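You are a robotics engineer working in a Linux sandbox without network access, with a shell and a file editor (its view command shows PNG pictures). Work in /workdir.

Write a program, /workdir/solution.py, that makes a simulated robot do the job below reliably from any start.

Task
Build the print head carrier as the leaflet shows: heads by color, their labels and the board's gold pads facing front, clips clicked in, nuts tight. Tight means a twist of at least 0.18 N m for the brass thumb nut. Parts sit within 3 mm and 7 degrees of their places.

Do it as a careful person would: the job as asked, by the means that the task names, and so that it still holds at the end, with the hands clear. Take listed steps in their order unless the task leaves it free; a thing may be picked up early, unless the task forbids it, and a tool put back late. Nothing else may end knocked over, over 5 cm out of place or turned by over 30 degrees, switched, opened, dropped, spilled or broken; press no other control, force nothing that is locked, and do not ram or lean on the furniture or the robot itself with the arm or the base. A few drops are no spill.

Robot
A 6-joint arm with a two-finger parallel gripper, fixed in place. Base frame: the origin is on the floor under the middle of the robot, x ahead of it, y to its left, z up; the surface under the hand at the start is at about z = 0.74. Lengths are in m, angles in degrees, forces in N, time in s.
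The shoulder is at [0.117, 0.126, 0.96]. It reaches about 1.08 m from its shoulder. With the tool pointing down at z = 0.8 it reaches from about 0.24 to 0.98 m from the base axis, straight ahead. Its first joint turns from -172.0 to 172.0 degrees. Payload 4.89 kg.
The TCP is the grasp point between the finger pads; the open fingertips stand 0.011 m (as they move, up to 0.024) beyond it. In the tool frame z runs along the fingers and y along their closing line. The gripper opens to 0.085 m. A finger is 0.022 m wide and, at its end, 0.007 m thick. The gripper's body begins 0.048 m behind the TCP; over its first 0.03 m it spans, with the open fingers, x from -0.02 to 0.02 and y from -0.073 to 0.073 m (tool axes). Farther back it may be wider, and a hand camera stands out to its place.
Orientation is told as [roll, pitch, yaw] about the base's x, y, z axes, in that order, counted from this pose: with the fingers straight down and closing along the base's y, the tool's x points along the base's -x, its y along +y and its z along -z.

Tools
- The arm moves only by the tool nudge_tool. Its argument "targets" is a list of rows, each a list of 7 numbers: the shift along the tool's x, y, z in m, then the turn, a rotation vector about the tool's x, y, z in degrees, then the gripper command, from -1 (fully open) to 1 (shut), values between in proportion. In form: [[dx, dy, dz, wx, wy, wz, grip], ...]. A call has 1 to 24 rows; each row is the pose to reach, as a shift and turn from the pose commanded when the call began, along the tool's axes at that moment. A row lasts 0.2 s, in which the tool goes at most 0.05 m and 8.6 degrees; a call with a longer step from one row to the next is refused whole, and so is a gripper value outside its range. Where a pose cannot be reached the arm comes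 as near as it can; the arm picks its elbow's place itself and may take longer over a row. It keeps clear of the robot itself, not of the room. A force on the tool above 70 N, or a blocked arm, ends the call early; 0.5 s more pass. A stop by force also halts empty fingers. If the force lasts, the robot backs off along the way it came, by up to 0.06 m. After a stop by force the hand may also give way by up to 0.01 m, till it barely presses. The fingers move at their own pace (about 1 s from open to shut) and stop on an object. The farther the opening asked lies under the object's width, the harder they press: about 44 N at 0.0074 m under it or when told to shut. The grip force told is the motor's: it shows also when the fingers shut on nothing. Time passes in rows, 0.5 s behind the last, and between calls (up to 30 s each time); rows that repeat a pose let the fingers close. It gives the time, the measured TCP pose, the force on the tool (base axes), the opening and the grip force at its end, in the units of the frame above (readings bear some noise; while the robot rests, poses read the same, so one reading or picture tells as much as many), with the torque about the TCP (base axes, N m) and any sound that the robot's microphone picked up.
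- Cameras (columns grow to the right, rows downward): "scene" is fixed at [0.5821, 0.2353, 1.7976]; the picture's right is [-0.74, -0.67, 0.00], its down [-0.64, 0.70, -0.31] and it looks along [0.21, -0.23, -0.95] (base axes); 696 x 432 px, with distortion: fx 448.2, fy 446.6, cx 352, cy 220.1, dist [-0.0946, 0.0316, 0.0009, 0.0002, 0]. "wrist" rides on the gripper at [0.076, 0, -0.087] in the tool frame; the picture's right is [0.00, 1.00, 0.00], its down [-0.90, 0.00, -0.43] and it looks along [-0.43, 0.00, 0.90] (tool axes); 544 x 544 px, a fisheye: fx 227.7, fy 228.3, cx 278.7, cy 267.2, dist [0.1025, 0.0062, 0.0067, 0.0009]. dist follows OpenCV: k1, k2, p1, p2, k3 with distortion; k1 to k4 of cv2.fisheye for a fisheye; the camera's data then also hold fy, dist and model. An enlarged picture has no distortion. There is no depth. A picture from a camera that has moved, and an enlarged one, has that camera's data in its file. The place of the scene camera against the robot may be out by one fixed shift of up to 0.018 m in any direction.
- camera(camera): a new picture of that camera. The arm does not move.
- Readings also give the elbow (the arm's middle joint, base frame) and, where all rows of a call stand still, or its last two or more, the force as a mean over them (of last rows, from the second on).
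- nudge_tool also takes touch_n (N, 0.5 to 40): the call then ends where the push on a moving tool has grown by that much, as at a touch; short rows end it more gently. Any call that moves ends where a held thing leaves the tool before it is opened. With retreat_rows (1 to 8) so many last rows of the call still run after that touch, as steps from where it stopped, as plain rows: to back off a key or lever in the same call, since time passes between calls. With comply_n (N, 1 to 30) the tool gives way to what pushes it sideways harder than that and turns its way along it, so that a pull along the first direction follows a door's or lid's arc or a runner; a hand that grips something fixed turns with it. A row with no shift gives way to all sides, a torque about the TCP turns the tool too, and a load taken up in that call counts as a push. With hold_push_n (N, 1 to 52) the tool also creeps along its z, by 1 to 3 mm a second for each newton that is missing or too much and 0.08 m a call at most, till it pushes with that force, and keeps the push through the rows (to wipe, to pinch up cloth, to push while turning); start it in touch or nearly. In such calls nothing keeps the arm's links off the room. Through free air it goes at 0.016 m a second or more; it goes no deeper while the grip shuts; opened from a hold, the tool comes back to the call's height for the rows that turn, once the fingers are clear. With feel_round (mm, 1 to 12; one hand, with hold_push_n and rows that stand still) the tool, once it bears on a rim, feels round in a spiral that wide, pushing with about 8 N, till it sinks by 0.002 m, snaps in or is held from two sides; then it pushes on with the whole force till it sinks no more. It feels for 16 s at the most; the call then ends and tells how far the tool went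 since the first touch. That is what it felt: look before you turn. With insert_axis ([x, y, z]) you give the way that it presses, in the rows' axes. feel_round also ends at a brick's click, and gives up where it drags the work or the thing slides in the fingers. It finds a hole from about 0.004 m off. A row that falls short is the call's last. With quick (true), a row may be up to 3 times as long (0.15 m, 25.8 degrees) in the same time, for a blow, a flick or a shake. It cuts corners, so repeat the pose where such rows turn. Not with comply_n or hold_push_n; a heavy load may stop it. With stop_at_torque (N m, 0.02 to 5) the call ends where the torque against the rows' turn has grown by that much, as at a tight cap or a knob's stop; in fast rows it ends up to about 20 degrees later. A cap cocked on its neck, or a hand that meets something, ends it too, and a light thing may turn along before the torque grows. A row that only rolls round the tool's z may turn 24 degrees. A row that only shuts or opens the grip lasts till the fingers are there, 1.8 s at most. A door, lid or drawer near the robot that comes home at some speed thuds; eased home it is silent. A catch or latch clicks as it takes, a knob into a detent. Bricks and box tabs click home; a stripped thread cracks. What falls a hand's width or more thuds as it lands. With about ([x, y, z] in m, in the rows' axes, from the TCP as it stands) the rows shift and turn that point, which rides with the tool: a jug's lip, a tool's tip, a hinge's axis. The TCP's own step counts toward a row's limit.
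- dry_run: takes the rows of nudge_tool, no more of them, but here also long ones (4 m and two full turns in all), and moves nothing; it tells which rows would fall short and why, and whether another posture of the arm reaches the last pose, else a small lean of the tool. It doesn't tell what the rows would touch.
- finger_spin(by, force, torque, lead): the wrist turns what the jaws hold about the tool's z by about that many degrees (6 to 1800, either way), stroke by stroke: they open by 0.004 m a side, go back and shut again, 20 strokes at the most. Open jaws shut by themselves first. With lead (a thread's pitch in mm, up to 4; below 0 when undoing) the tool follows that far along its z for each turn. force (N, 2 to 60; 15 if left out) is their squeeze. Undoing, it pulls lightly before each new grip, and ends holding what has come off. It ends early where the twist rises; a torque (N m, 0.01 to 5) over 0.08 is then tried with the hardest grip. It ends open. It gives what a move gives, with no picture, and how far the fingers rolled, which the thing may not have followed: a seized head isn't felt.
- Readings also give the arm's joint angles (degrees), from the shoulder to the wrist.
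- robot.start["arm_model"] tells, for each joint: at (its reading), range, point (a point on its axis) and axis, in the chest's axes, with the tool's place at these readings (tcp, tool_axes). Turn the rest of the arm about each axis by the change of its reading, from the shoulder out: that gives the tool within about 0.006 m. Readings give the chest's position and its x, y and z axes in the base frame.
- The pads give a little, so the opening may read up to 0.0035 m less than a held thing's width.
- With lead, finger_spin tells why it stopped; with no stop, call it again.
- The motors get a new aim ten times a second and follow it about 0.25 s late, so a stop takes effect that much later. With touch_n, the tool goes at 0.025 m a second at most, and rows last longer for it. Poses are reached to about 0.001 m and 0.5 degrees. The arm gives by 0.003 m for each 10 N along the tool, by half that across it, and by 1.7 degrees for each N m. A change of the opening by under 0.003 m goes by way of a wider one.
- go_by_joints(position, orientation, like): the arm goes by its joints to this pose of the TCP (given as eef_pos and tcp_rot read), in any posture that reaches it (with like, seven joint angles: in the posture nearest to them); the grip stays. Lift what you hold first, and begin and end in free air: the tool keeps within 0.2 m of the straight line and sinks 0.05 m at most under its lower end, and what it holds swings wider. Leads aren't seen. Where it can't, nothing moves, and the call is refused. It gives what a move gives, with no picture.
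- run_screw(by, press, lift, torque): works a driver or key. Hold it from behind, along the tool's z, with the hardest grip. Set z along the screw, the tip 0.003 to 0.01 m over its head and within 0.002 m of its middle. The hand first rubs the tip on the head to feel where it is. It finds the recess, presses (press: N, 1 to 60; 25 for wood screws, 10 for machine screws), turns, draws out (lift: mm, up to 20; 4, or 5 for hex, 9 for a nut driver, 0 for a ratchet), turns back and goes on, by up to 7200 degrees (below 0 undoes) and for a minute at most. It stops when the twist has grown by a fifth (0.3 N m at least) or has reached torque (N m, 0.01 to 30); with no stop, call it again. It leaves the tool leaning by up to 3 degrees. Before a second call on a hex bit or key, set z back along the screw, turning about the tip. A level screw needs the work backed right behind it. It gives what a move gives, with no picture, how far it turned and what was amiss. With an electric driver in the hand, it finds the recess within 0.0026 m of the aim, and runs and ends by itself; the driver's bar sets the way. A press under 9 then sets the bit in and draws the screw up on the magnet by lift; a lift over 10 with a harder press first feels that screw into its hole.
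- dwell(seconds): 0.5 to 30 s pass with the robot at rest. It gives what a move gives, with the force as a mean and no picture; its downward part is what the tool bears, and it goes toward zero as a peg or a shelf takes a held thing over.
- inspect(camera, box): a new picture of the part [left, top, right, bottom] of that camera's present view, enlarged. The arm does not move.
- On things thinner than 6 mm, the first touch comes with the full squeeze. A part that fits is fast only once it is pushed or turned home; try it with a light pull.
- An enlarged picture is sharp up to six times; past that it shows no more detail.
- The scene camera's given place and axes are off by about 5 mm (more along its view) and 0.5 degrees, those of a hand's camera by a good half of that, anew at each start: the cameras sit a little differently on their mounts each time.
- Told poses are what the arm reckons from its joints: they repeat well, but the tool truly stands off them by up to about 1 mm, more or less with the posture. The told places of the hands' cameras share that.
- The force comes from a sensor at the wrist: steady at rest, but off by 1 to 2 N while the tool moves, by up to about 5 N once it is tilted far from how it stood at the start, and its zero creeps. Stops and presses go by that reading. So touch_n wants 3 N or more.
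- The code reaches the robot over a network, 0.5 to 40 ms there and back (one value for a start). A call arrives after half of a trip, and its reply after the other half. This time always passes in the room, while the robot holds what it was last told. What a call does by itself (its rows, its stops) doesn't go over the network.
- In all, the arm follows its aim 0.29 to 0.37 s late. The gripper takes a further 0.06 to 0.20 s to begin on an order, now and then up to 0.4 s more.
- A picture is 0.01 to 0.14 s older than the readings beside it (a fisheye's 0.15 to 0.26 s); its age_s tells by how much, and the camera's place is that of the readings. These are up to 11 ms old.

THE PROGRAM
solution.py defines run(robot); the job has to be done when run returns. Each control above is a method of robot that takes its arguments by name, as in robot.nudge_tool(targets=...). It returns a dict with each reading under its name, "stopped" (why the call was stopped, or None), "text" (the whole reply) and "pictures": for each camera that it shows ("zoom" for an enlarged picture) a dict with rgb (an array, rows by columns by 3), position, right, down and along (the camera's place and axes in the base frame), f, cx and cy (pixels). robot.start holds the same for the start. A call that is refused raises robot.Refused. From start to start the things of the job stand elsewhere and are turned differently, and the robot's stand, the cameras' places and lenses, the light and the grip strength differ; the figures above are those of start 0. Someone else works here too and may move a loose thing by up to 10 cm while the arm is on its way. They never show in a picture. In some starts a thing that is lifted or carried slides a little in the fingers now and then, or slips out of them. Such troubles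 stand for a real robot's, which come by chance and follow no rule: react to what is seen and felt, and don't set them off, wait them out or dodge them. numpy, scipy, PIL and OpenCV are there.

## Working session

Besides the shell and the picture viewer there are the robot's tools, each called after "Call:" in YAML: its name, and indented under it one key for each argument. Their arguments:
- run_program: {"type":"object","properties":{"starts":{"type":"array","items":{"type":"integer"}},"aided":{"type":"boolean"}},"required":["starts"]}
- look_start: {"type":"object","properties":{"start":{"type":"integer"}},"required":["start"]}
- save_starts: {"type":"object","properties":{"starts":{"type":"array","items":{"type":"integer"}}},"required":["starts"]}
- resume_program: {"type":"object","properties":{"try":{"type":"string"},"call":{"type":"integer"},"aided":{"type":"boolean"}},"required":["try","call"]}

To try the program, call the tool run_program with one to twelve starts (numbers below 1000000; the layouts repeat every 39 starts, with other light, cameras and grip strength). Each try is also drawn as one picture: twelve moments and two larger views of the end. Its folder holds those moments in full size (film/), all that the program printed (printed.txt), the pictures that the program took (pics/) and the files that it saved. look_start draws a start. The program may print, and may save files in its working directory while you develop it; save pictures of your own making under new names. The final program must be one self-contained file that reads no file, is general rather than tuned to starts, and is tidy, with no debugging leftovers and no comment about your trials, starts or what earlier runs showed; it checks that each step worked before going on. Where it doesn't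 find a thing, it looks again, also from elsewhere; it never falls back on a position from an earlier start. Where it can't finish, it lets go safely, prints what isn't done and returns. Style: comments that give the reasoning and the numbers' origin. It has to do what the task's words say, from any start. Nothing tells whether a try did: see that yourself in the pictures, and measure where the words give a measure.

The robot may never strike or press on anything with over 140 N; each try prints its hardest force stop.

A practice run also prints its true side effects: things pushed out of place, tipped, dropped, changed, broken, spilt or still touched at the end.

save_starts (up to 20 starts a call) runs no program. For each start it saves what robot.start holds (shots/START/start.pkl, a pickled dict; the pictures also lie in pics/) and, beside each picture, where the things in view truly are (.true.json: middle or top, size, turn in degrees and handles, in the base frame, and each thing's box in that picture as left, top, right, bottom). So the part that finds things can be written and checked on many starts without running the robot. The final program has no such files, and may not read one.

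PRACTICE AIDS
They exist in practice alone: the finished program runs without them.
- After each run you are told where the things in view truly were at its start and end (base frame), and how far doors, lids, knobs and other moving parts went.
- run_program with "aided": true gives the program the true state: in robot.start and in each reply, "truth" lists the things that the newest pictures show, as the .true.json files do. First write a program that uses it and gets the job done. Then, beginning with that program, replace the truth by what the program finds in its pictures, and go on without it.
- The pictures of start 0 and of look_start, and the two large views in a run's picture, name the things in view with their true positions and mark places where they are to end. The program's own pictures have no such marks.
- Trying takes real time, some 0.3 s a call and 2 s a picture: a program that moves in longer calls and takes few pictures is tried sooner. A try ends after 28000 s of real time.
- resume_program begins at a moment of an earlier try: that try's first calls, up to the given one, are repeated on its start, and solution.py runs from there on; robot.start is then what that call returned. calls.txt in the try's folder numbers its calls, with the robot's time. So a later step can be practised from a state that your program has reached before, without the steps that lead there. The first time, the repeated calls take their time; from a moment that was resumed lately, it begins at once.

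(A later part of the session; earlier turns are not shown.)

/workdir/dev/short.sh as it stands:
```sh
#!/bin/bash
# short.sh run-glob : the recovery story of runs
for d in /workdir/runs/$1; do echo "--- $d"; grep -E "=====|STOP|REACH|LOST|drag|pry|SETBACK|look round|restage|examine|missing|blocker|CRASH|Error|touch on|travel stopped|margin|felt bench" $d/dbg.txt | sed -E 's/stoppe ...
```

Call:
run_program:
  starts: [234,235,236,237,207,208,209,210,211,212,213,214]
  aided: true

```text
start 234: the program ran to its end; ended at 661 s after 230 calls; force stops 0; side effects: none; picture: runs/035_start234/film.png
truly, at the start (base frame, m): rod bearing middle [0.614, 0.068, 0.75], turned 133.0 degrees; rod bearing middle [0.722, -0.026, 0.75], turned -28.0 degrees; oil felt middle [0.852, 0.18, 0.75], turned 103.0 degrees; bearing cover middle [0.907, 0.35, 0.749], turned 169.0 degrees; contact board middle [0.929, 0.22, 0.769], turned -107.0 degrees; brass thumb nut middle [0.739, 0.305, 0.748], turned -83.0 degrees; brass thumb nut middle [0.766, 0.204, 0.748], turned -76.0 degrees; encoder fork middle [1.027, -0.016, 0.753], turned 119.0 degrees; line sensor middle [0.969, -0.096, 0.754], turned -160.0 degrees; cable clamp middle [0.626, -0.335, 0.752], turned -62.0 degrees; belt anchor middle [0.849, -0.241, 0.751], turned 118.0 degrees; black print head middle [0.667, -0.139, 0.772], turned -155.0 degrees; cyan print head middle [0.858, -0.29, 0.772], turned -91.0 degrees; magenta print head middle [0.682, -0.303, 0.772], turned -90.0 degrees; yellow print head middle [0.892, -0.398, 0.772], turned -126.0 degrees; latch bar middle [0.976, -0.196, 0.747], turned -141.0 degrees
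truly, at the end (base frame, m): rod bearing middle [0.883, -0.063, 0.774], turned -90.0 degrees; rod bearing middle [0.883, -0.007, 0.774], turned 90.0 degrees; oil felt middle [0.883, -0.035, 0.774], turned -90.0 degrees; bearing cover middle [0.907, 0.35, 0.749], turned 169.0 degrees; contact board middle [0.929, 0.22, 0.769], turned -107.0 degrees; brass thumb nut middle [0.739, 0.305, 0.748], turned -83.0 degrees; brass thumb nut middle [0.766, 0.204, 0.748], turned -76.0 degrees; encoder fork middle [1.027, -0.016, 0.753], turned 119.0 degrees; line sensor middle [0.969, -0.096, 0.754], turned -160.0 degrees; cable clamp middle [0.626, -0.335, 0.752], turned -62.0 degrees; belt anchor middle [0.849, -0.241, 0.751], turned 118.0 degrees; black print head middle [0.667, -0.139, 0.772], turned -155.0 degrees; cyan print head middle [0.858, -0.29, 0.772], turned -91.0 degrees; magenta print head middle [0.682, -0.303, 0.772], turned -90.0 degrees; yellow print head middle [0.892, -0.398, 0.772], turned -126.0 degrees; latch bar middle [0.976, -0.196, 0.747], turned -141.0 degrees

start 235: the program ran to its end; ended at 1984 s after 741 calls; force stops 0; side effects: none; picture: runs/035_start235/film.png
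truly, at the start (base frame, m): rod bearing middle [0.661, 0.113, 0.75], turned -130.0 degrees; rod bearing middle [0.617, 0.119, 0.75], turned -171.0 degrees; oil felt middle [0.782, 0.528, 0.75], turned -118.0 degrees; bearing cover middle [0.635, 0.314, 0.749], turned -161.0 degrees; contact board middle [0.833, 0.337, 0.769], turned -66.0 degrees; brass thumb nut middle [0.732, 0.408, 0.748], turned -81.0 degrees; brass thumb nut middle [0.891, 0.512, 0.748], turned -118.0 degrees; encoder fork middle [0.968, -0.228, 0.753], turned -107.0 degrees; line sensor middle [0.703, 0.09, 0.754], turned 135.0 degrees; cable clamp middle [0.57, 0.103, 0.752], turned -173.0 degrees; belt anchor middle [0.716, -0.302, 0.751], turned 60.0 degrees; black print head middle [0.849, -0.107, 0.772], turned -66.0 degrees; cyan print head middle [0.701, -0.076, 0.772], turned 99.0 degrees; magenta print head middle [0.799, -0.167, 0.772], turned -132.0 degrees; yellow print head middle [0.676, -0.192, 0.772], turned -131.0 degrees; latch bar middle [0.882, -0.049, 0.747], turned -174.0 degrees
truly, at the end (base frame, m): rod bearing middle [0.83, 0.149, 0.783], turned -90.0 degrees; rod bearing middle [0.63, 0.2, 0.75], turned 90.0 degrees; oil felt middle [0.782, 0.528, 0.75], turned -118.0 degrees; bearing cover middle [0.635, 0.314, 0.749], turned -161.0 degrees; contact board middle [0.833, 0.337, 0.769], turned -66.0 degrees; brass thumb nut middle [0.732, 0.408, 0.748], turned -81.0 degrees; brass thumb nut middle [0.891, 0.512, 0.748], turned -118.0 degrees; encoder fork middle [0.968, -0.228, 0.753], turned -107.0 degrees; line sensor middle [0.703, 0.09, 0.754], turned 135.0 degrees; cable clamp middle [0.57, 0.103, 0.752], turned -173.0 degrees; belt anchor middle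 [0.716, -0.302, 0.751], turned 60.0 degrees; black print head middle [0.849, -0.107, 0.772], turned -66.0 degrees; cyan print head middle [0.701, -0.076, 0.772], turned 99.0 degrees; magenta print head middle [0.799, -0.167, 0.772], turned -132.0 degrees; yellow print head middle [0.676, -0.192, 0.772], turned -131.0 degrees; latch bar middle [0.882, -0.049, 0.747], turned -174.0 degrees

start 236: the program ran to its end; ended at 1385 s after 330 calls; force stops 0; side effects: none; picture: runs/035_start236/film.png
truly, at the start (base frame, m): rod bearing middle [0.959, -0.084, 0.75], turned -17.0 degrees; rod bearing middle [0.97, 0.304, 0.75], turned 44.0 degrees; oil felt middle [0.936, 0.368, 0.75], turned -120.0 degrees; bearing cover middle [0.589, 0.345, 0.749], turned 113.0 degrees; contact board middle [0.852, 0.283, 0.769], turned -90.0 degrees; brass thumb nut middle [0.85, 0.401, 0.748], turned -53.0 degrees; brass thumb nut middle [0.788, 0.433, 0.748], turned -74.0 degrees; encoder fork middle [0.677, -0.076, 0.753], turned -139.0 degrees; line sensor middle [0.751, -0.367, 0.754], turned 105.0 degrees; cable clamp middle [0.916, -0.075, 0.752], turned 118.0 degrees; belt anchor middle [0.607, -0.164, 0.751], turned 140.0 degrees; black print head middle [0.738, -0.103, 0.772], turned -80.0 degrees; cyan print head middle [0.769, -0.197, 0.772], turned -68.0 degrees; magenta print head middle [0.849, -0.129, 0.772], turned 96.0 degrees; yellow print head middle [0.749, -0.259, 0.772], turned -88.0 degrees; latch bar middle [0.634, 0.124, 0.747], turned -152.0 degrees
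truly, at the end (base frame, m): rod bearing middle [0.959, -0.084, 0.75], turned -17.0 degrees; rod bearing middle [0.97, 0.304, 0.75], turned 44.0 degrees; oil felt middle [0.936, 0.368, 0.75], turned -120.0 degrees; bearing cover middle [0.834, 0.064, 0.793], turned -90.0 degrees; contact board middle [0.852, 0.283, 0.769], turned -90.0 degrees; brass thumb nut middle [0.833, 0.119, 0.798], turned 30.0 degrees; brass thumb nut middle [0.833, 0.011, 0.798], turned -164.0 degrees; encoder fork middle [0.677, -0.076, 0.753], turned -139.0 degrees; line sensor middle [0.751, -0.367, 0.754], turned 105.0 degrees; cable clamp middle [0.916, -0.075, 0.752], turned 118.0 degrees; belt anchor middle [0.607, -0.164, 0.751], turned 140.0 degrees; black print head middle [0.738, -0.103, 0.772], turned -80.0 degrees; cyan print head middle [0.783, -0.239, 0.772], turned -93.0 degrees; magenta print head middle [0.849, -0.129, 0.772], turned 96.0 degrees; yellow print head middle [0.749, -0.258, 0.772], turned -92.0 degrees; latch bar middle [0.634, 0.124, 0.747], turned -152.0 degrees

start 237: the program ran to its end; ended at 1006 s after 211 calls; force stops 0; side effects: none; picture: runs/035_start237/film.png
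truly, at the start (base frame, m): rod bearing middle [0.839, 0.35, 0.75], turned -31.0 degrees; rod bearing middle [0.919, 0.428, 0.75], turned -66.0 degrees; oil felt middle [0.702, 0.088, 0.75], turned -159.0 degrees; bearing cover middle [0.642, 0.231, 0.749], turned -93.0 degrees; contact board middle [0.839, 0.229, 0.769], turned -91.0 degrees; brass thumb nut middle [0.698, 0.366, 0.748], turned -88.0 degrees; brass thumb nut middle [0.773, 0.247, 0.748], turned 150.0 degrees; encoder fork middle [0.751, 0.163, 0.753], turned -121.0 degrees; line sensor middle [0.733, -0.128, 0.754], turned 156.0 degrees; cable clamp middle [0.808, -0.385, 0.752], turned 99.0 degrees; belt anchor middle [0.894, -0.266, 0.751], turned -160.0 degrees; black print head middle [0.644, -0.06, 0.772], turned -108.0 degrees; cyan print head middle [0.678, -0.117, 0.772], turned -80.0 degrees; magenta print head middle [0.74, -0.185, 0.772], turned -99.0 degrees; yellow print head middle [0.711, -0.285, 0.772], turned -82.0 degrees; latch bar middle [0.953, -0.016, 0.747], turned 105.0 degrees
truly, at the end (base frame, m): rod bearing middle [0.839, 0.35, 0.75], turned -31.0 degrees; rod bearing middle [0.919, 0.428, 0.75], turned -66.0 degrees; oil felt middle [0.702, 0.088, 0.75], turned -159.0 degrees; bearing cover middle [0.834, 0.014, 0.793], turned 90.0 degrees; contact board middle [0.839, 0.229, 0.769], turned -91.0 degrees; brass thumb nut middle [0.833, 0.069, 0.798], turned 48.0 degrees; brass thumb nut middle [0.833, -0.039, 0.798], turned -38.0 degrees; encoder fork middle [0.751, 0.163, 0.753], turned -121.0 degrees; line sensor middle [0.733, -0.128, 0.754], turned 156.0 degrees; cable clamp middle [0.808, -0.385, 0.752], turned 99.0 degrees; belt anchor middle [0.894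, -0.266, 0.751], turned -160.0 degrees; black print head middle [0.644, -0.06, 0.772], turned -108.0 degrees; cyan print head middle [0.678, -0.117, 0.772], turned -80.0 degrees; magenta print head middle [0.74, -0.185, 0.772], turned -99.0 degrees; yellow print head middle [0.711, -0.285, 0.772], turned -82.0 degrees; latch bar middle [0.953, -0.016, 0.747], turned 105.0 degrees

start 207: the program ran to its end; ended at 361 s after 143 calls; force stops 0; side effects: none; picture: runs/035_start207/film.png
truly, at the start (base frame, m): rod bearing middle [0.641, 0.359, 0.75], turned -118.0 degrees; rod bearing middle [0.692, 0.241, 0.75], turned -154.0 degrees; oil felt middle [0.968, 0.045, 0.75], turned -115.0 degrees; bearing cover middle [0.808, 0.287, 0.749], turned -102.0 degrees; contact board middle [0.954, 0.234, 0.769], turned -55.0 degrees; brass thumb nut middle [0.69, 0.443, 0.748], turned 155.0 degrees; brass thumb nut middle [0.734, 0.35, 0.748], turned -80.0 degrees; encoder fork middle [0.831, -0.163, 0.753], turned -79.0 degrees; line sensor middle [0.785, -0.24, 0.754], turned 138.0 degrees; cable clamp middle [0.96, -0.045, 0.752], turned -101.0 degrees; belt anchor middle [0.865, -0.109, 0.751], turned -154.0 degrees; black print head middle [0.778, -0.117, 0.772], turned 29.0 degrees; cyan print head middle [0.613, -0.11, 0.772], turned 30.0 degrees; magenta print head middle [0.665, -0.178, 0.772], turned -66.0 degrees; yellow print head middle [0.755, -0.298, 0.772], turned -105.0 degrees; latch bar middle [0.885, -0.35, 0.747], turned 131.0 degrees
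truly, at the end (base frame, m): rod bearing middle [0.833, 0.093, 0.774], turned -90.0 degrees; rod bearing middle [0.833, 0.037, 0.774], turned -90.0 degrees; oil felt middle [0.833, 0.065, 0.774], turned -90.0 degrees; bearing cover middle [0.808, 0.287, 0.749], turned -102.0 degrees; contact board middle [0.954, 0.234, 0.769], turned -55.0 degrees; brass thumb nut middle [0.69, 0.443, 0.748], turned 155.0 degrees; brass thumb nut middle [0.734, 0.35, 0.748], turned -80.0 degrees; encoder fork middle [0.831, -0.163, 0.753], turned -79.0 degrees; line sensor middle [0.785, -0.24, 0.754], turned 138.0 degrees; cable clamp middle [0.96, -0.045, 0.752], turned -101.0 degrees; belt anchor middle [0.865, -0.109, 0.751], turned -154.0 degrees; black print head middle [0.778, -0.117, 0.772], turned 29.0 degrees; cyan print head middle [0.613, -0.11, 0.772], turned 30.0 degrees; magenta print head middle [0.665, -0.178, 0.772], turned -66.0 degrees; yellow print head middle [0.755, -0.298, 0.772], turned -105.0 degrees; latch bar middle [0.885, -0.35, 0.747], turned 131.0 degrees

start 208: the program ran to its end; ended at 1392 s after 287 calls; force stops 0; side effects: none; picture: runs/035_start208/film.png
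truly, at the start (base frame, m): rod bearing middle [0.737, 0.172, 0.75], turned -164.0 degrees; rod bearing middle [0.93, 0.424, 0.75], turned 31.0 degrees; oil felt middle [0.717, 0.53, 0.75], turned 128.0 degrees; bearing cover middle [0.744, 0.364, 0.749], turned 80.0 degrees; contact board middle [0.836, 0.359, 0.769], turned -68.0 degrees; brass thumb nut middle [0.712, 0.473, 0.748], turned -117.0 degrees; brass thumb nut middle [0.77, 0.509, 0.748], turned -73.0 degrees; encoder fork middle [0.765, -0.089, 0.753], turned -111.0 degrees; line sensor middle [0.718, -0.232, 0.754], turned -74.0 degrees; cable clamp middle [0.815, -0.061, 0.752], turned -15.0 degrees; belt anchor middle [0.603, -0.084, 0.751], turned -114.0 degrees; black print head middle [0.87, -0.077, 0.772], turned 91.0 degrees; cyan print head middle [0.71, -0.113, 0.772], turned -110.0 degrees; magenta print head middle [0.683, -0.159, 0.772], turned -85.0 degrees; yellow print head middle [0.863, -0.201, 0.772], turned -105.0 degrees; latch bar middle [0.968, -0.094, 0.747], turned 41.0 degrees
truly, at the end (base frame, m): rod bearing middle [0.737, 0.172, 0.75], turned -164.0 degrees; rod bearing middle [0.93, 0.424, 0.75], turned 31.0 degrees; oil felt middle [0.717, 0.53, 0.75], turned 128.0 degrees; bearing cover middle [0.883, 0.114, 0.793], turned -90.0 degrees; contact board middle [0.836, 0.359, 0.769], turned -68.0 degrees; brass thumb nut middle [0.648, 0.526, 0.748], turned -113.0 degrees; brass thumb nut middle [0.847, 0.18, 0.778], turned -121.0 degrees; encoder fork middle [0.765, -0.089, 0.753], turned -111.0 degrees; line sensor middle [0.718, -0.232, 0.754], turned -74.0 degrees; cable clamp middle [0.815, -0.061, 0.752], turned -15.0 degrees; belt anchor middle [0.603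, -0.084, 0.751], turned -114.0 degrees; black print head middle [0.87, -0.077, 0.772], turned 91.0 degrees; cyan print head middle [0.71, -0.113, 0.772], turned -110.0 degrees; magenta print head middle [0.683, -0.159, 0.772], turned -85.0 degrees; yellow print head middle [0.863, -0.201, 0.772], turned -105.0 degrees; latch bar middle [0.968, -0.094, 0.747], turned 41.0 degrees

start 209: the program ran to its end; ended at 1052 s after 248 calls; force stops 0; side effects: none; picture: runs/035_start209/film.png
truly, at the start (base frame, m): rod bearing middle [0.621, 0.458, 0.75], turned 139.0 degrees; rod bearing middle [0.939, 0.174, 0.75], turned 82.0 degrees; oil felt middle [0.885, 0.434, 0.75], turned -156.0 degrees; bearing cover middle [0.951, 0.288, 0.749], turned 91.0 degrees; contact board middle [0.807, 0.399, 0.769], turned -103.0 degrees; brass thumb nut middle [0.835, 0.531, 0.748], turned -81.0 degrees; brass thumb nut middle [0.896, 0.355, 0.748], turned -63.0 degrees; encoder fork middle [0.866, -0.035, 0.753], turned 164.0 degrees; line sensor middle [0.966, 0.137, 0.754], turned -164.0 degrees; cable clamp middle [0.846, -0.082, 0.752], turned -124.0 degrees; belt anchor middle [0.8, -0.323, 0.751], turned 72.0 degrees; black print head middle [0.678, 0.055, 0.772], turned 142.0 degrees; cyan print head middle [0.692, -0.024, 0.772], turned -90.0 degrees; magenta print head middle [0.854, -0.173, 0.772], turned -121.0 degrees; yellow print head middle [0.772, -0.166, 0.772], turned -94.0 degrees; latch bar middle [0.731, -0.224, 0.747], turned 6.0 degrees
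truly, at the end (base frame, m): rod bearing middle [0.621, 0.458, 0.75], turned 139.0 degrees; rod bearing middle [0.939, 0.174, 0.75], turned 82.0 degrees; oil felt middle [0.885, 0.434, 0.75], turned -156.0 degrees; bearing cover middle [0.834, 0.114, 0.793], turned 90.0 degrees; contact board middle [0.808, 0.401, 0.769], turned -103.0 degrees; brass thumb nut middle [0.833, 0.061, 0.798], turned 50.0 degrees; brass thumb nut middle [0.833, 0.169, 0.798], turned 170.0 degrees; encoder fork middle [0.866, -0.035, 0.753], turned 164.0 degrees; line sensor middle [0.966, 0.137, 0.754], turned -164.0 degrees; cable clamp middle [0.846, -0.082, 0.752], turned -124.0 degrees; belt anchor middle [0.8, -0.323, 0.751], turned 72.0 degrees; black print head middle [0.678, 0.055, 0.772], turned 142.0 degrees; cyan print head middle [0.692, -0.024, 0.772], turned -90.0 degrees; magenta print head middle [0.854, -0.173, 0.772], turned -121.0 degrees; yellow print head middle [0.772, -0.166, 0.772], turned -94.0 degrees; latch bar middle [0.731, -0.224, 0.747], turned 6.0 degrees

start 210: the program ran to its end; ended at 197 s after 89 calls; force stops 0; side effects: none; picture: runs/035_start210/film.png
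truly, at the start (base frame, m): rod bearing middle [0.69, 0.045, 0.75], turned 18.0 degrees; rod bearing middle [0.727, 0.385, 0.75], turned 58.0 degrees; oil felt middle [0.71, 0.121, 0.75], turned 3.0 degrees; bearing cover middle [1.022, 0.063, 0.749], turned -102.0 degrees; contact board middle [1.02, 0.322, 0.769], turned -77.0 degrees; brass thumb nut middle [0.856, 0.329, 0.748], turned -177.0 degrees; brass thumb nut middle [0.818, 0.399, 0.748], turned -75.0 degrees; encoder fork middle [0.846, 0.26, 0.753], turned 70.0 degrees; line sensor middle [0.987, -0.086, 0.754], turned -104.0 degrees; cable clamp middle [0.841, -0.229, 0.752], turned -77.0 degrees; belt anchor middle [1.045, -0.124, 0.751], turned -98.0 degrees; black print head middle [0.89, -0.095, 0.772], turned 60.0 degrees; cyan print head middle [0.749, -0.125, 0.772], turned -113.0 degrees; magenta print head middle [0.676, -0.202, 0.772], turned -132.0 degrees; yellow print head middle [0.741, -0.275, 0.772], turned -78.0 degrees; latch bar middle [0.885, -0.385, 0.747], turned 144.0 degrees
truly, at the end (base frame, m): rod bearing middle [0.69, 0.045, 0.75], turned 18.0 degrees; rod bearing middle [0.727, 0.385, 0.75], turned 58.0 degrees; oil felt middle [0.71, 0.121, 0.75], turned 3.0 degrees; bearing cover middle [1.022, 0.063, 0.749], turned -102.0 degrees; contact board middle [1.02, 0.322, 0.769], turned -77.0 degrees; brass thumb nut middle [0.856, 0.329, 0.748], turned -177.0 degrees; brass thumb nut middle [0.818, 0.399, 0.748], turned -75.0 degrees; encoder fork middle [0.846, 0.26, 0.753], turned 70.0 degrees; line sensor middle [0.987, -0.086, 0.754], turned -104.0 degrees; cable clamp middle [0.841, -0.229, 0.752], turned -77.0 degrees; belt anchor middle [0.923, 0.065,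 0.775], turned 89.0 degrees; black print head middle [0.89, -0.095, 0.772], turned 60.0 degrees; cyan print head middle [0.749, -0.125, 0.772], turned -113.0 degrees; magenta print head middle [0.676, -0.202, 0.772], turned -132.0 degrees; yellow print head middle [0.741, -0.275, 0.772], turned -78.0 degrees; latch bar middle [0.885, -0.385, 0.747], turned 144.0 degrees

start 211: the program ran to its end; ended at 910 s after 267 calls; force stops 0; side effects: none; picture: runs/035_start211/film.png
truly, at the start (base frame, m): rod bearing middle [0.866, 0.291, 0.75], turned -170.0 degrees; rod bearing middle [0.993, 0.184, 0.75], turned 51.0 degrees; oil felt middle [0.738, 0.132, 0.75], turned 75.0 degrees; bearing cover middle [0.719, 0.441, 0.749], turned -98.0 degrees; contact board middle [1.004, 0.263, 0.769], turned -80.0 degrees; brass thumb nut middle [0.847, 0.528, 0.748], turned -159.0 degrees; brass thumb nut middle [0.824, 0.419, 0.748], turned -84.0 degrees; encoder fork middle [0.8, -0.196, 0.753], turned -141.0 degrees; line sensor middle [0.727, -0.08, 0.754], turned 142.0 degrees; cable clamp middle [0.739, -0.025, 0.752], turned 161.0 degrees; belt anchor middle [0.609, -0.223, 0.751], turned -124.0 degrees; black print head middle [0.668, 0.05, 0.772], turned 177.0 degrees; cyan print head middle [0.778, -0.072, 0.772], turned -97.0 degrees; magenta print head middle [0.811, -0.122, 0.772], turned -120.0 degrees; yellow print head middle [0.78, -0.277, 0.772], turned -107.0 degrees; latch bar middle [1.013, 0.082, 0.747], turned -84.0 degrees
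truly, at the end (base frame, m): rod bearing middle [0.866, 0.291, 0.75], turned -170.0 degrees; rod bearing middle [0.993, 0.184, 0.75], turned 51.0 degrees; oil felt middle [0.738, 0.132, 0.75], turned 75.0 degrees; bearing cover middle [0.719, 0.441, 0.749], turned -98.0 degrees; contact board middle [1.004, 0.263, 0.769], turned -80.0 degrees; brass thumb nut middle [0.847, 0.528, 0.748], turned -159.0 degrees; brass thumb nut middle [0.824, 0.419, 0.748], turned -84.0 degrees; encoder fork middle [0.8, -0.196, 0.753], turned -141.0 degrees; line sensor middle [0.727, -0.08, 0.754], turned 142.0 degrees; cable clamp middle [0.845, 0.029, 0.776], turned 90.0 degrees; belt anchor middle [0.923, 0.115, 0.775], turned 90.0 degrees; black print head middle [0.667, 0.051, 0.772], turned 174.0 degrees; cyan print head middle [0.778, -0.072, 0.772], turned -97.0 degrees; magenta print head middle [0.811, -0.122, 0.772], turned -120.0 degrees; yellow print head middle [0.78, -0.277, 0.772], turned -107.0 degrees; latch bar middle [1.013, 0.082, 0.747], turned -84.0 degrees

start 212: the program ran to its end; ended at 484 s after 160 calls; force stops 0; side effects: none; picture: runs/035_start212/film.png
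truly, at the start (base frame, m): rod bearing middle [0.875, 0.271, 0.75], turned -110.0 degrees; rod bearing middle [0.657, 0.578, 0.75], turned -99.0 degrees; oil felt middle [0.614, 0.469, 0.75], turned 5.0 degrees; bearing cover middle [0.879, 0.39, 0.749], turned 109.0 degrees; contact board middle [0.756, 0.411, 0.769], turned -92.0 degrees; brass thumb nut middle [0.571, 0.521, 0.748], turned -115.0 degrees; brass thumb nut middle [0.794, 0.502, 0.748], turned -127.0 degrees; encoder fork middle [0.571, 0.139, 0.753], turned 168.0 degrees; line sensor middle [0.684, -0.234, 0.754], turned -126.0 degrees; cable clamp middle [0.704, 0.004, 0.752], turned -4.0 degrees; belt anchor middle [0.782, -0.175, 0.751], turned 10.0 degrees; black print head middle [0.809, -0.013, 0.772], turned -92.0 degrees; cyan print head middle [0.596, -0.021, 0.772], turned -55.0 degrees; magenta print head middle [0.598, -0.115, 0.772], turned -65.0 degrees; yellow print head middle [0.674, -0.188, 0.772], turned -101.0 degrees; latch bar middle [0.889, 0.065, 0.747], turned 82.0 degrees
truly, at the end (base frame, m): rod bearing middle [0.783, 0.193, 0.774], turned -90.0 degrees; rod bearing middle [0.783, 0.137, 0.774], turned -90.0 degrees; oil felt middle [0.783, 0.165, 0.774], turned 90.0 degrees; bearing cover middle [0.879, 0.39, 0.749], turned 109.0 degrees; contact board middle [0.756, 0.411, 0.769], turned -92.0 degrees; brass thumb nut middle [0.571, 0.521, 0.748], turned -115.0 degrees; brass thumb nut middle [0.794, 0.502, 0.748], turned -127.0 degrees; encoder fork middle [0.571, 0.139, 0.753], turned 168.0 degrees; line sensor middle [0.684, -0.234, 0.754], turned -126.0 degrees; cable clamp middle [0.704, 0.004, 0.752], turned -4.0 degrees; belt anchor middle [0.782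, -0.175, 0.751], turned 10.0 degrees; black print head middle [0.809, -0.013, 0.772], turned -92.0 degrees; cyan print head middle [0.596, -0.021, 0.772], turned -55.0 degrees; magenta print head middle [0.598, -0.115, 0.772], turned -65.0 degrees; yellow print head middle [0.674, -0.188, 0.772], turned -101.0 degrees; latch bar middle [0.889, 0.065, 0.747], turned 82.0 degrees

start 213: the program ran to its end; ended at 1202 s after 301 calls; force stops 0; side effects: none; picture: runs/035_start213/film.png
truly, at the start (base frame, m): rod bearing middle [0.86, 0.342, 0.75], turned -138.0 degrees; rod bearing middle [0.788, 0.407, 0.75], turned 25.0 degrees; oil felt middle [0.756, 0.307, 0.75], turned -30.0 degrees; bearing cover middle [0.648, 0.463, 0.749], turned -19.0 degrees; contact board middle [0.955, 0.247, 0.769], turned -113.0 degrees; brass thumb nut middle [0.856, 0.407, 0.748], turned 67.0 degrees; brass thumb nut middle [0.78, 0.477, 0.748], turned 154.0 degrees; encoder fork middle [0.986, 0.059, 0.753], turned -22.0 degrees; line sensor middle [0.97, 0.172, 0.754], turned -86.0 degrees; cable clamp middle [0.58, -0.247, 0.752], turned -86.0 degrees; belt anchor middle [0.849, -0.262, 0.751], turned 38.0 degrees; black print head middle [0.851, -0.077, 0.772], turned -136.0 degrees; cyan print head middle [0.815, -0.144, 0.772], turned 59.0 degrees; magenta print head middle [0.726, -0.087, 0.772], turned 83.0 degrees; yellow print head middle [0.708, -0.182, 0.772], turned -111.0 degrees; latch bar middle [0.583, 0.111, 0.747], turned 14.0 degrees
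truly, at the end (base frame, m): rod bearing middle [0.86, 0.342, 0.75], turned -138.0 degrees; rod bearing middle [0.788, 0.407, 0.75], turned 25.0 degrees; oil felt middle [0.756, 0.307, 0.75], turned -30.0 degrees; bearing cover middle [0.833, 0.115, 0.793], turned 90.0 degrees; contact board middle [0.955, 0.247, 0.769], turned -113.0 degrees; brass thumb nut middle [0.833, 0.169, 0.798], turned 40.0 degrees; brass thumb nut middle [0.833, 0.061, 0.798], turned -95.0 degrees; encoder fork middle [0.986, 0.059, 0.753], turned -22.0 degrees; line sensor middle [0.97, 0.172, 0.754], turned -86.0 degrees; cable clamp middle [0.58, -0.247, 0.752], turned -86.0 degrees; belt anchor middle [0.849, -0.262, 0.751], turned 38.0 degrees; black print head middle [0.851, -0.077, 0.772], turned -136.0 degrees; cyan print head middle [0.815, -0.144, 0.772], turned 59.0 degrees; magenta print head middle [0.726, -0.087, 0.772], turned 83.0 degrees; yellow print head middle [0.708, -0.182, 0.772], turned -111.0 degrees; latch bar middle [0.583, 0.111, 0.747], turned 14.0 degrees

start 214: the program ran to its end; ended at 526 s after 178 calls; force stops 0; side effects: none; picture: runs/035_start214/film.png
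truly, at the start (base frame, m): rod bearing middle [0.85, 0.177, 0.75], turned -49.0 degrees; rod bearing middle [0.492, 0.187, 0.75], turned 83.0 degrees; oil felt middle [0.588, 0.129, 0.75], turned 24.0 degrees; bearing cover middle [0.659, 0.211, 0.749], turned 6.0 degrees; contact board middle [0.725, 0.321, 0.769], turned -72.0 degrees; brass thumb nut middle [0.632, 0.305, 0.748], turned -45.0 degrees; brass thumb nut middle [0.8, 0.334, 0.748], turned -53.0 degrees; encoder fork middle [0.748, -0.104, 0.753], turned 175.0 degrees; line sensor middle [0.768, -0.204, 0.754], turned 1.0 degrees; cable clamp middle [0.87, 0.127, 0.752], turned -38.0 degrees; belt anchor middle [0.802, -0.153, 0.751], turned 32.0 degrees; black print head middle [0.581, -0.063, 0.772], turned -112.0 degrees; cyan print head middle [0.673, -0.107, 0.772], turned -180.0 degrees; magenta print head middle [0.57, -0.224, 0.772], turned -166.0 degrees; yellow print head middle [0.691, -0.156, 0.772], turned -92.0 degrees; latch bar middle [0.715, -0.289, 0.747], turned 57.0 degrees
truly, at the end (base frame, m): rod bearing middle [0.85, 0.177, 0.75], turned -49.0 degrees; rod bearing middle [0.492, 0.187, 0.75], turned 83.0 degrees; oil felt middle [0.588, 0.129, 0.75], turned 24.0 degrees; bearing cover middle [0.659, 0.211, 0.749], turned 6.0 degrees; contact board middle [0.725, 0.321, 0.769], turned -72.0 degrees; brass thumb nut middle [0.632, 0.305, 0.748], turned -45.0 degrees; brass thumb nut middle [0.8, 0.334, 0.748], turned -53.0 degrees; encoder fork middle [0.701, 0.151, 0.778], turned 90.0 degrees; line sensor middle [0.768, -0.204, 0.754], turned 1.0 degrees; cable clamp middle [0.87, 0.127, 0.752], turned -38.0 degrees; belt anchor middle [0.773, 0.065, 0.775], turned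 -90.0 degrees; black print head middle [0.581, -0.063, 0.772], turned -112.0 degrees; cyan print head middle [0.673, -0.107, 0.772], turned -180.0 degrees; magenta print head middle [0.57, -0.224, 0.772], turned -166.0 degrees; yellow print head middle [0.691, -0.156, 0.772], turned -92.0 degrees; latch bar middle [0.715, -0.289, 0.747], turned 57.0 degrees
```

```bash
cd /workdir; dev/short.sh '035_start235' 70 | cut -c1-100; dev/short.sh '035_start208' 45| cut -c1-100; for s in 236 213 211; do dev/short.sh 035_start$s 0 | tail -1; done
```

```text
--- /workdir/runs/035_start235
 176 ===== rod bearing 46.10
 193 examine rod bearing [[0.95 0 [ 0.76 -0.51 0. 179.9 0. ]] [0.87 0 [ -0.04 -0.6 0. -179.21 0. ]]]
 212 LOST rod bearing [830.5 149.38 892.84] thud
 214 SETBACK the rod bearing slipped out of the fingers
 441 look round rod bearing 0.85 True 0 1.00 [ 0.52 -0.15 0.41 178.86 0. ]
 530 look round rod bearing 0.63 True 1 1.00 [ -1.5 -0.6 -2.62 -42.19 0. ]
 599 examine rod bearing [[0.86 0 [ 0.63 -0.54 0. 0.55 0. ]]]
 602 restage 1.23 34.00 [629.51 199.66 740. ] 0 0 [ 0. 0. -1.]
 663 examine rod bearing [[0.87 0 [ 0.59 -0.25 0. 179.91 0. ]]]
 668 restage 1.23 34.00 [629.51 199.66 740. ] 0 0 [ 0. 0. -1.]
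 738 examine rod bearing [[0.94 0 [-0.29 -0.32 0. -0.29 0. ]]]
 743 restage 1.23 34.00 [629.51 199.66 740. ] 0 0 [ 0. 0. -1.]
 801 examine rod bearing [[0.93 0 [ -0.12 -0.05 0. 179.78 0. ]]]
 805 restage 1.23 34.00 [629.51 199.66 740. ] 0 0 [ 0. 0. -1.]
 875 examine rod bearing [[0.94 0 [ 0.47 -0.52 0. -0.26 0. ]]]
 879 restage 1.23 34.00 [629.51 199.66 740. ] 0 0 [ 0. 0. -1.]
 937 examine rod bearing [[0.93 0 [ -0.3 -0.63 0. 179.43 0. ]]]
 942 restage 1.23 34.00 [629.51 199.66 740. ] 0 0 [ 0. 0. -1.]
 972 SETBACK no way was found to take the rod bearing
1000 examine rod bearing [[0.93 0 [ 0.03 -0.46 0. -0.43 0. ]]]
1003 restage 1.23 34.00 [629.51 199.66 740. ] 0 0 [ 0. 0. -1.]
1068 examine rod bearing [[0.94 0 [ 0.11 -0.35 0. 179.68 0. ]]]
1073 restage 1.23 34.00 [629.51 199.66 740. ] 0 0 [ 0. 0. -1.]
1131 examine rod bearing [[0.94 0 [ 0.5 -0.48 0. -0.18 0. ]]]
1134 restage 1.23 34.00 [629.51 199.66 740. ] 0 0 [ 0. 0. -1.]
1195 examine rod bearing [[0.94 0 [ -0.47 -0.48 0. 179.39 0. ]]]
1197 restage 1.23 34.00 [629.51 199.66 740. ] 0 0 [ 0. 0. -1.]
1259 examine rod bearing [[0.94 0 [-0.08 -0.64 0. -0.48 0. ]]]
1260 restage 1.23 34.00 [629.51 199.66 740. ] 0 0 [ 0. 0. -1.]
1314 examine rod bearing [[0.94 0 [ 0.3 0.41 0. 179.91 0. ]]]
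1314 restage 1.23 34.00 [629.51 199.66 740. ] 0 0 [ 0. 0. -1.]
1359 SETBACK no way was found to take the rod bearing
1373 examine rod bearing [[0.93 0 [ 0.07 -0.2 0. -0.4 0. ]]]
1375 restage 1.23 34.00 [629.51 199.66 740. ] 0 0 [ 0. 0. -1.]
1430 examine rod bearing [[0.94 0 [ 0.48 -0.37 0. 180. 0. ]]]
1431 restage 1.23 34.00 [629.51 199.66 740. ] 0 0 [ 0. 0. -1.]
1478 examine rod bearing [[0.94 0 [-0.21 -0.73 0. -0.08 0. ]]]
1480 restage 1.23 34.00 [629.51 199.66 740. ] 0 0 [ 0. 0. -1.]
1524 examine rod bearing [[0.94 0 [ -0.17 -0.35 0. 179.56 0. ]]]
1525 restage 1.23 34.00 [629.51 199.66 740. ] 0 0 [ 0. 0. -1.]
1573 examine rod bearing [[0.94 0 [ 0.46 -0.13 0. -0.43 0. ]]]
1575 restage 1.23 34.00 [629.51 199.66 740. ] 0 0 [ 0. 0. -1.]
1626 examine rod bearing [[0.94 0 [ -0.08 -0.28 0. 179.3 0. ]]]
1630 restage 1.23 34.00 [629.51 199.66 740. ] 0 0 [ 0. 0. -1.]
1659 SETBACK no way was found to take the rod bearing
1682 examine rod bearing [[0.94 0 [ 0.61 -1.01 0. -0.37 0. ]]]
1685 restage 1.23 34.00 [629.51 199.66 740. ] 0 0 [ 0. 0. -1.]
1737 examine rod bearing [[0.94 0 [ 0.53 -0.08 0. 179.87 0. ]]]
1739 restage 1.23 34.00 [629.51 199.66 740. ] 0 0 [ 0. 0. -1.]
1781 examine rod bearing [[0.94 0 [ 0.12 0.14 0. -0.62 0. ]]]
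1782 restage 1.23 34.00 [629.51 199.66 740. ] 0 0 [ 0. 0. -1.]
1825 examine rod bearing [[0.93 0 [ 0.41 -1.06 0. 179.76 0. ]]]
1826 restage 1.23 34.00 [629.51 199.66 740. ] 0 0 [ 0. 0. -1.]
1876 examine rod bearing [[0.93 0 [ 0.46 -0.52 0. -0.28 0. ]]]
1878 restage 1.23 34.00 [629.51 199.66 740. ] 0 0 [ 0. 0. -1.]
1923 examine rod bearing [[0.94 0 [ 0.18 -0.49 0. 179.82 0. ]]]
1924 restage 1.23 34.00 [629.51 199.66 740. ] 0 0 [ 0. 0. -1.]
1956 SETBACK no way was found to take the rod bearing
1964 examine rod bearing [[0.94 0 [ 0.08 -0.61 0. -0.48 0. ]]]
1964 restage 1.23 34.00 [629.51 199.66 740. ] 0 0 [ 0. 0. -1.]
2009 examine rod bearing [[0.94 0 [ -0.39 -0.94 0. 179.52 0. ]]]
2011 restage 1.23 34.00 [629.51 199.66 740. ] 0 0 [ 0. 0. -1.]
2052 examine rod bearing [[0.93 0 [ 0.53 -0.76 0. -0.29 0. ]]]
2053 restage 1.23 34.00 [629.51 199.66 740. ] 0 0 [ 0. 0. -1.]
2093 examine rod bearing [[0.94 0 [ -0.07 -0.61 0. 179.91 0. ]]]
2094 restage 1.23 34.00 [629.51 199.66 740. ] 0 0 [ 0. 0. -1.]
2139 examine rod bearing [[0.94 0 [-0.28 -0.96 0. -0.06 0. ]]]
2140 restage 1.23 34.00 [629.51 199.66 740. ] 0 0 [ 0. 0. -1.]
2189 examine rod bearing [[0.94 0 [ -0.11 -0.81 0. 179.64 0. ]]]
2191 restage 1.23 34.00 [629.51 199.66 740. ] 0 0 [ 0. 0. -1.]

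--- /workdir/runs/035_start208
 222 ===== brass thumb nut 116.90
 228 examine brass thumb nut [[0.92 0 [ -0.43 0.06 0. 125.12 0. ]] [0.86 0 [ -0.95 0.24 0. 109.11 0.
 240 SETBACK the fingers missed the brass thumb nut
 248 examine brass thumb nut [[0.91 0 [ -0.66 -0.46 0. -125.6 0. ]]]
 273 LOST brass thumb nut [880.84 158.49 889.57] 
 275 SETBACK the brass thumb nut slipped out of the fingers
 468 look round brass thumb nut 0.76 True 1 0.83 [ 2.16 -3.87 -2.44 -89.49 118. ]
 544 look round brass thumb nut 0.41 True 1 0.92 [ 4.42 -5.17 24.19 164.99 118. ]
 601 pry None [-22.5 38.97 0. ]
 629 drag [-22.5 38.97 0. ] [ 0.65 -0.21 -0.62] [-1.4 0.5 4.5]
 634 SETBACK there was no proper hold on the brass thumb nut
 833 look round brass thumb nut 0.90 True 1 0.97 [ 0.07 0.53 0.11 161.13 99. ]
 898 look round brass thumb nut 0.45 True 0 0.81 [ 2.97 1.67 22.21 50.56 99. ]
 943 pry None [-22.5 38.97 0. ]
 967 drag [-22.5 38.97 0. ] [1.24 0.3 1.51] [-1.3 0.8 4.9]
 972 SETBACK there was no proper hold on the brass thumb nut
1144 look round brass thumb nut 0.88 True 1 0.95 [ -0.21 0.35 0.65 150.42 101. ]
1192 look round brass thumb nut 0.46 True 1 0.82 [ 11.92 4.59 25.88 45.03 101. ]
1304 look round brass thumb nut 0.70 True 1 0.93 [ -0.01 0.88 0.26 148.86 101. ]
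1320 look round brass thumb nut 0.43 True 1 0.70 [ 5.14 3.04 20.82 -114.5 101. ]
1331 pry None [ 0. 45. 0.]
1371 drag [ 0. 45. 0.] [ 1.08 -0.71 3.47] [-0.9 0.8 5.3]
1377 SETBACK there was no proper hold on the brass thumb nut
1445 look round brass thumb nut 0.86 True 1 0.96 [ 0.17 0.05 0.22 137.52 103. ]
1459 look round brass thumb nut 0.45 True 0 0.89 [ 3.13 4.22 16.44 27.04 103. ]
1473 pry None [-22.5 38.97 0. ]
1502 drag [-22.5 38.97 0. ] [1.22 0.02 3.42] [-1.5 0.7 5.9]
1506 SETBACK there was no proper hold on the brass thumb nut
1593 look round brass thumb nut 0.86 True 1 0.95 [ -0.69 -0.02 0.16 142.54 103. ]
1622 look round brass thumb nut 0.47 True 1 0.99 [ -2.39 -0.84 23.48 -57.62 103. ]
1737 look round brass thumb nut 0.72 True 1 0.96 [ -0.37 0.16 0.3 136.49 103. ]
1771 look round brass thumb nut 0.48 True 1 0.88 [ 4.77 -3.99 20.37 -26.11 103. ]
1797 pry None [-22.5 38.97 0. ]
1826 drag [-22.5 38.97 0. ] [0.64 0.31 3.43] [-1.2 1.2 5.3]
1830 SETBACK there was no proper hold on the brass thumb nut
1906 look round brass thumb nut 0.85 True 1 0.93 [ -0.28 0.09 0.04 144.89 103. ]
1927 look round brass thumb nut 0.46 True 1 0.88 [ 0.18 1.06 19.65 -114. 103. ]
1943 pry None [ 0. 45. 0.]
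1971 drag [ 0. 45. 0.] [ 1.34 -0.22 3.89] [-1.2 0.9 5.9]
1976 SETBACK there was no proper hold on the brass thumb nut
2036 look round brass thumb nut 0.87 True 1 0.95 [ -0.3 -0.16 -0.04 142.9 103. ]
2049 look round brass thumb nut 0.46 True 0 0.76 [ 1.4 2.97 21.34 64.77 103. ]
2058 pry None [ 0. 45. 0.]
2088 drag [ 0. 45. 0.] [0.85 0.93 3.67] [-1.1 0.7 5.3]
2093 SETBACK there was no proper hold on the brass thumb nut

2599 ===== latch bar 1382.70
2136 ===== latch bar 1199.80
2072 ===== latch bar 907.00
```

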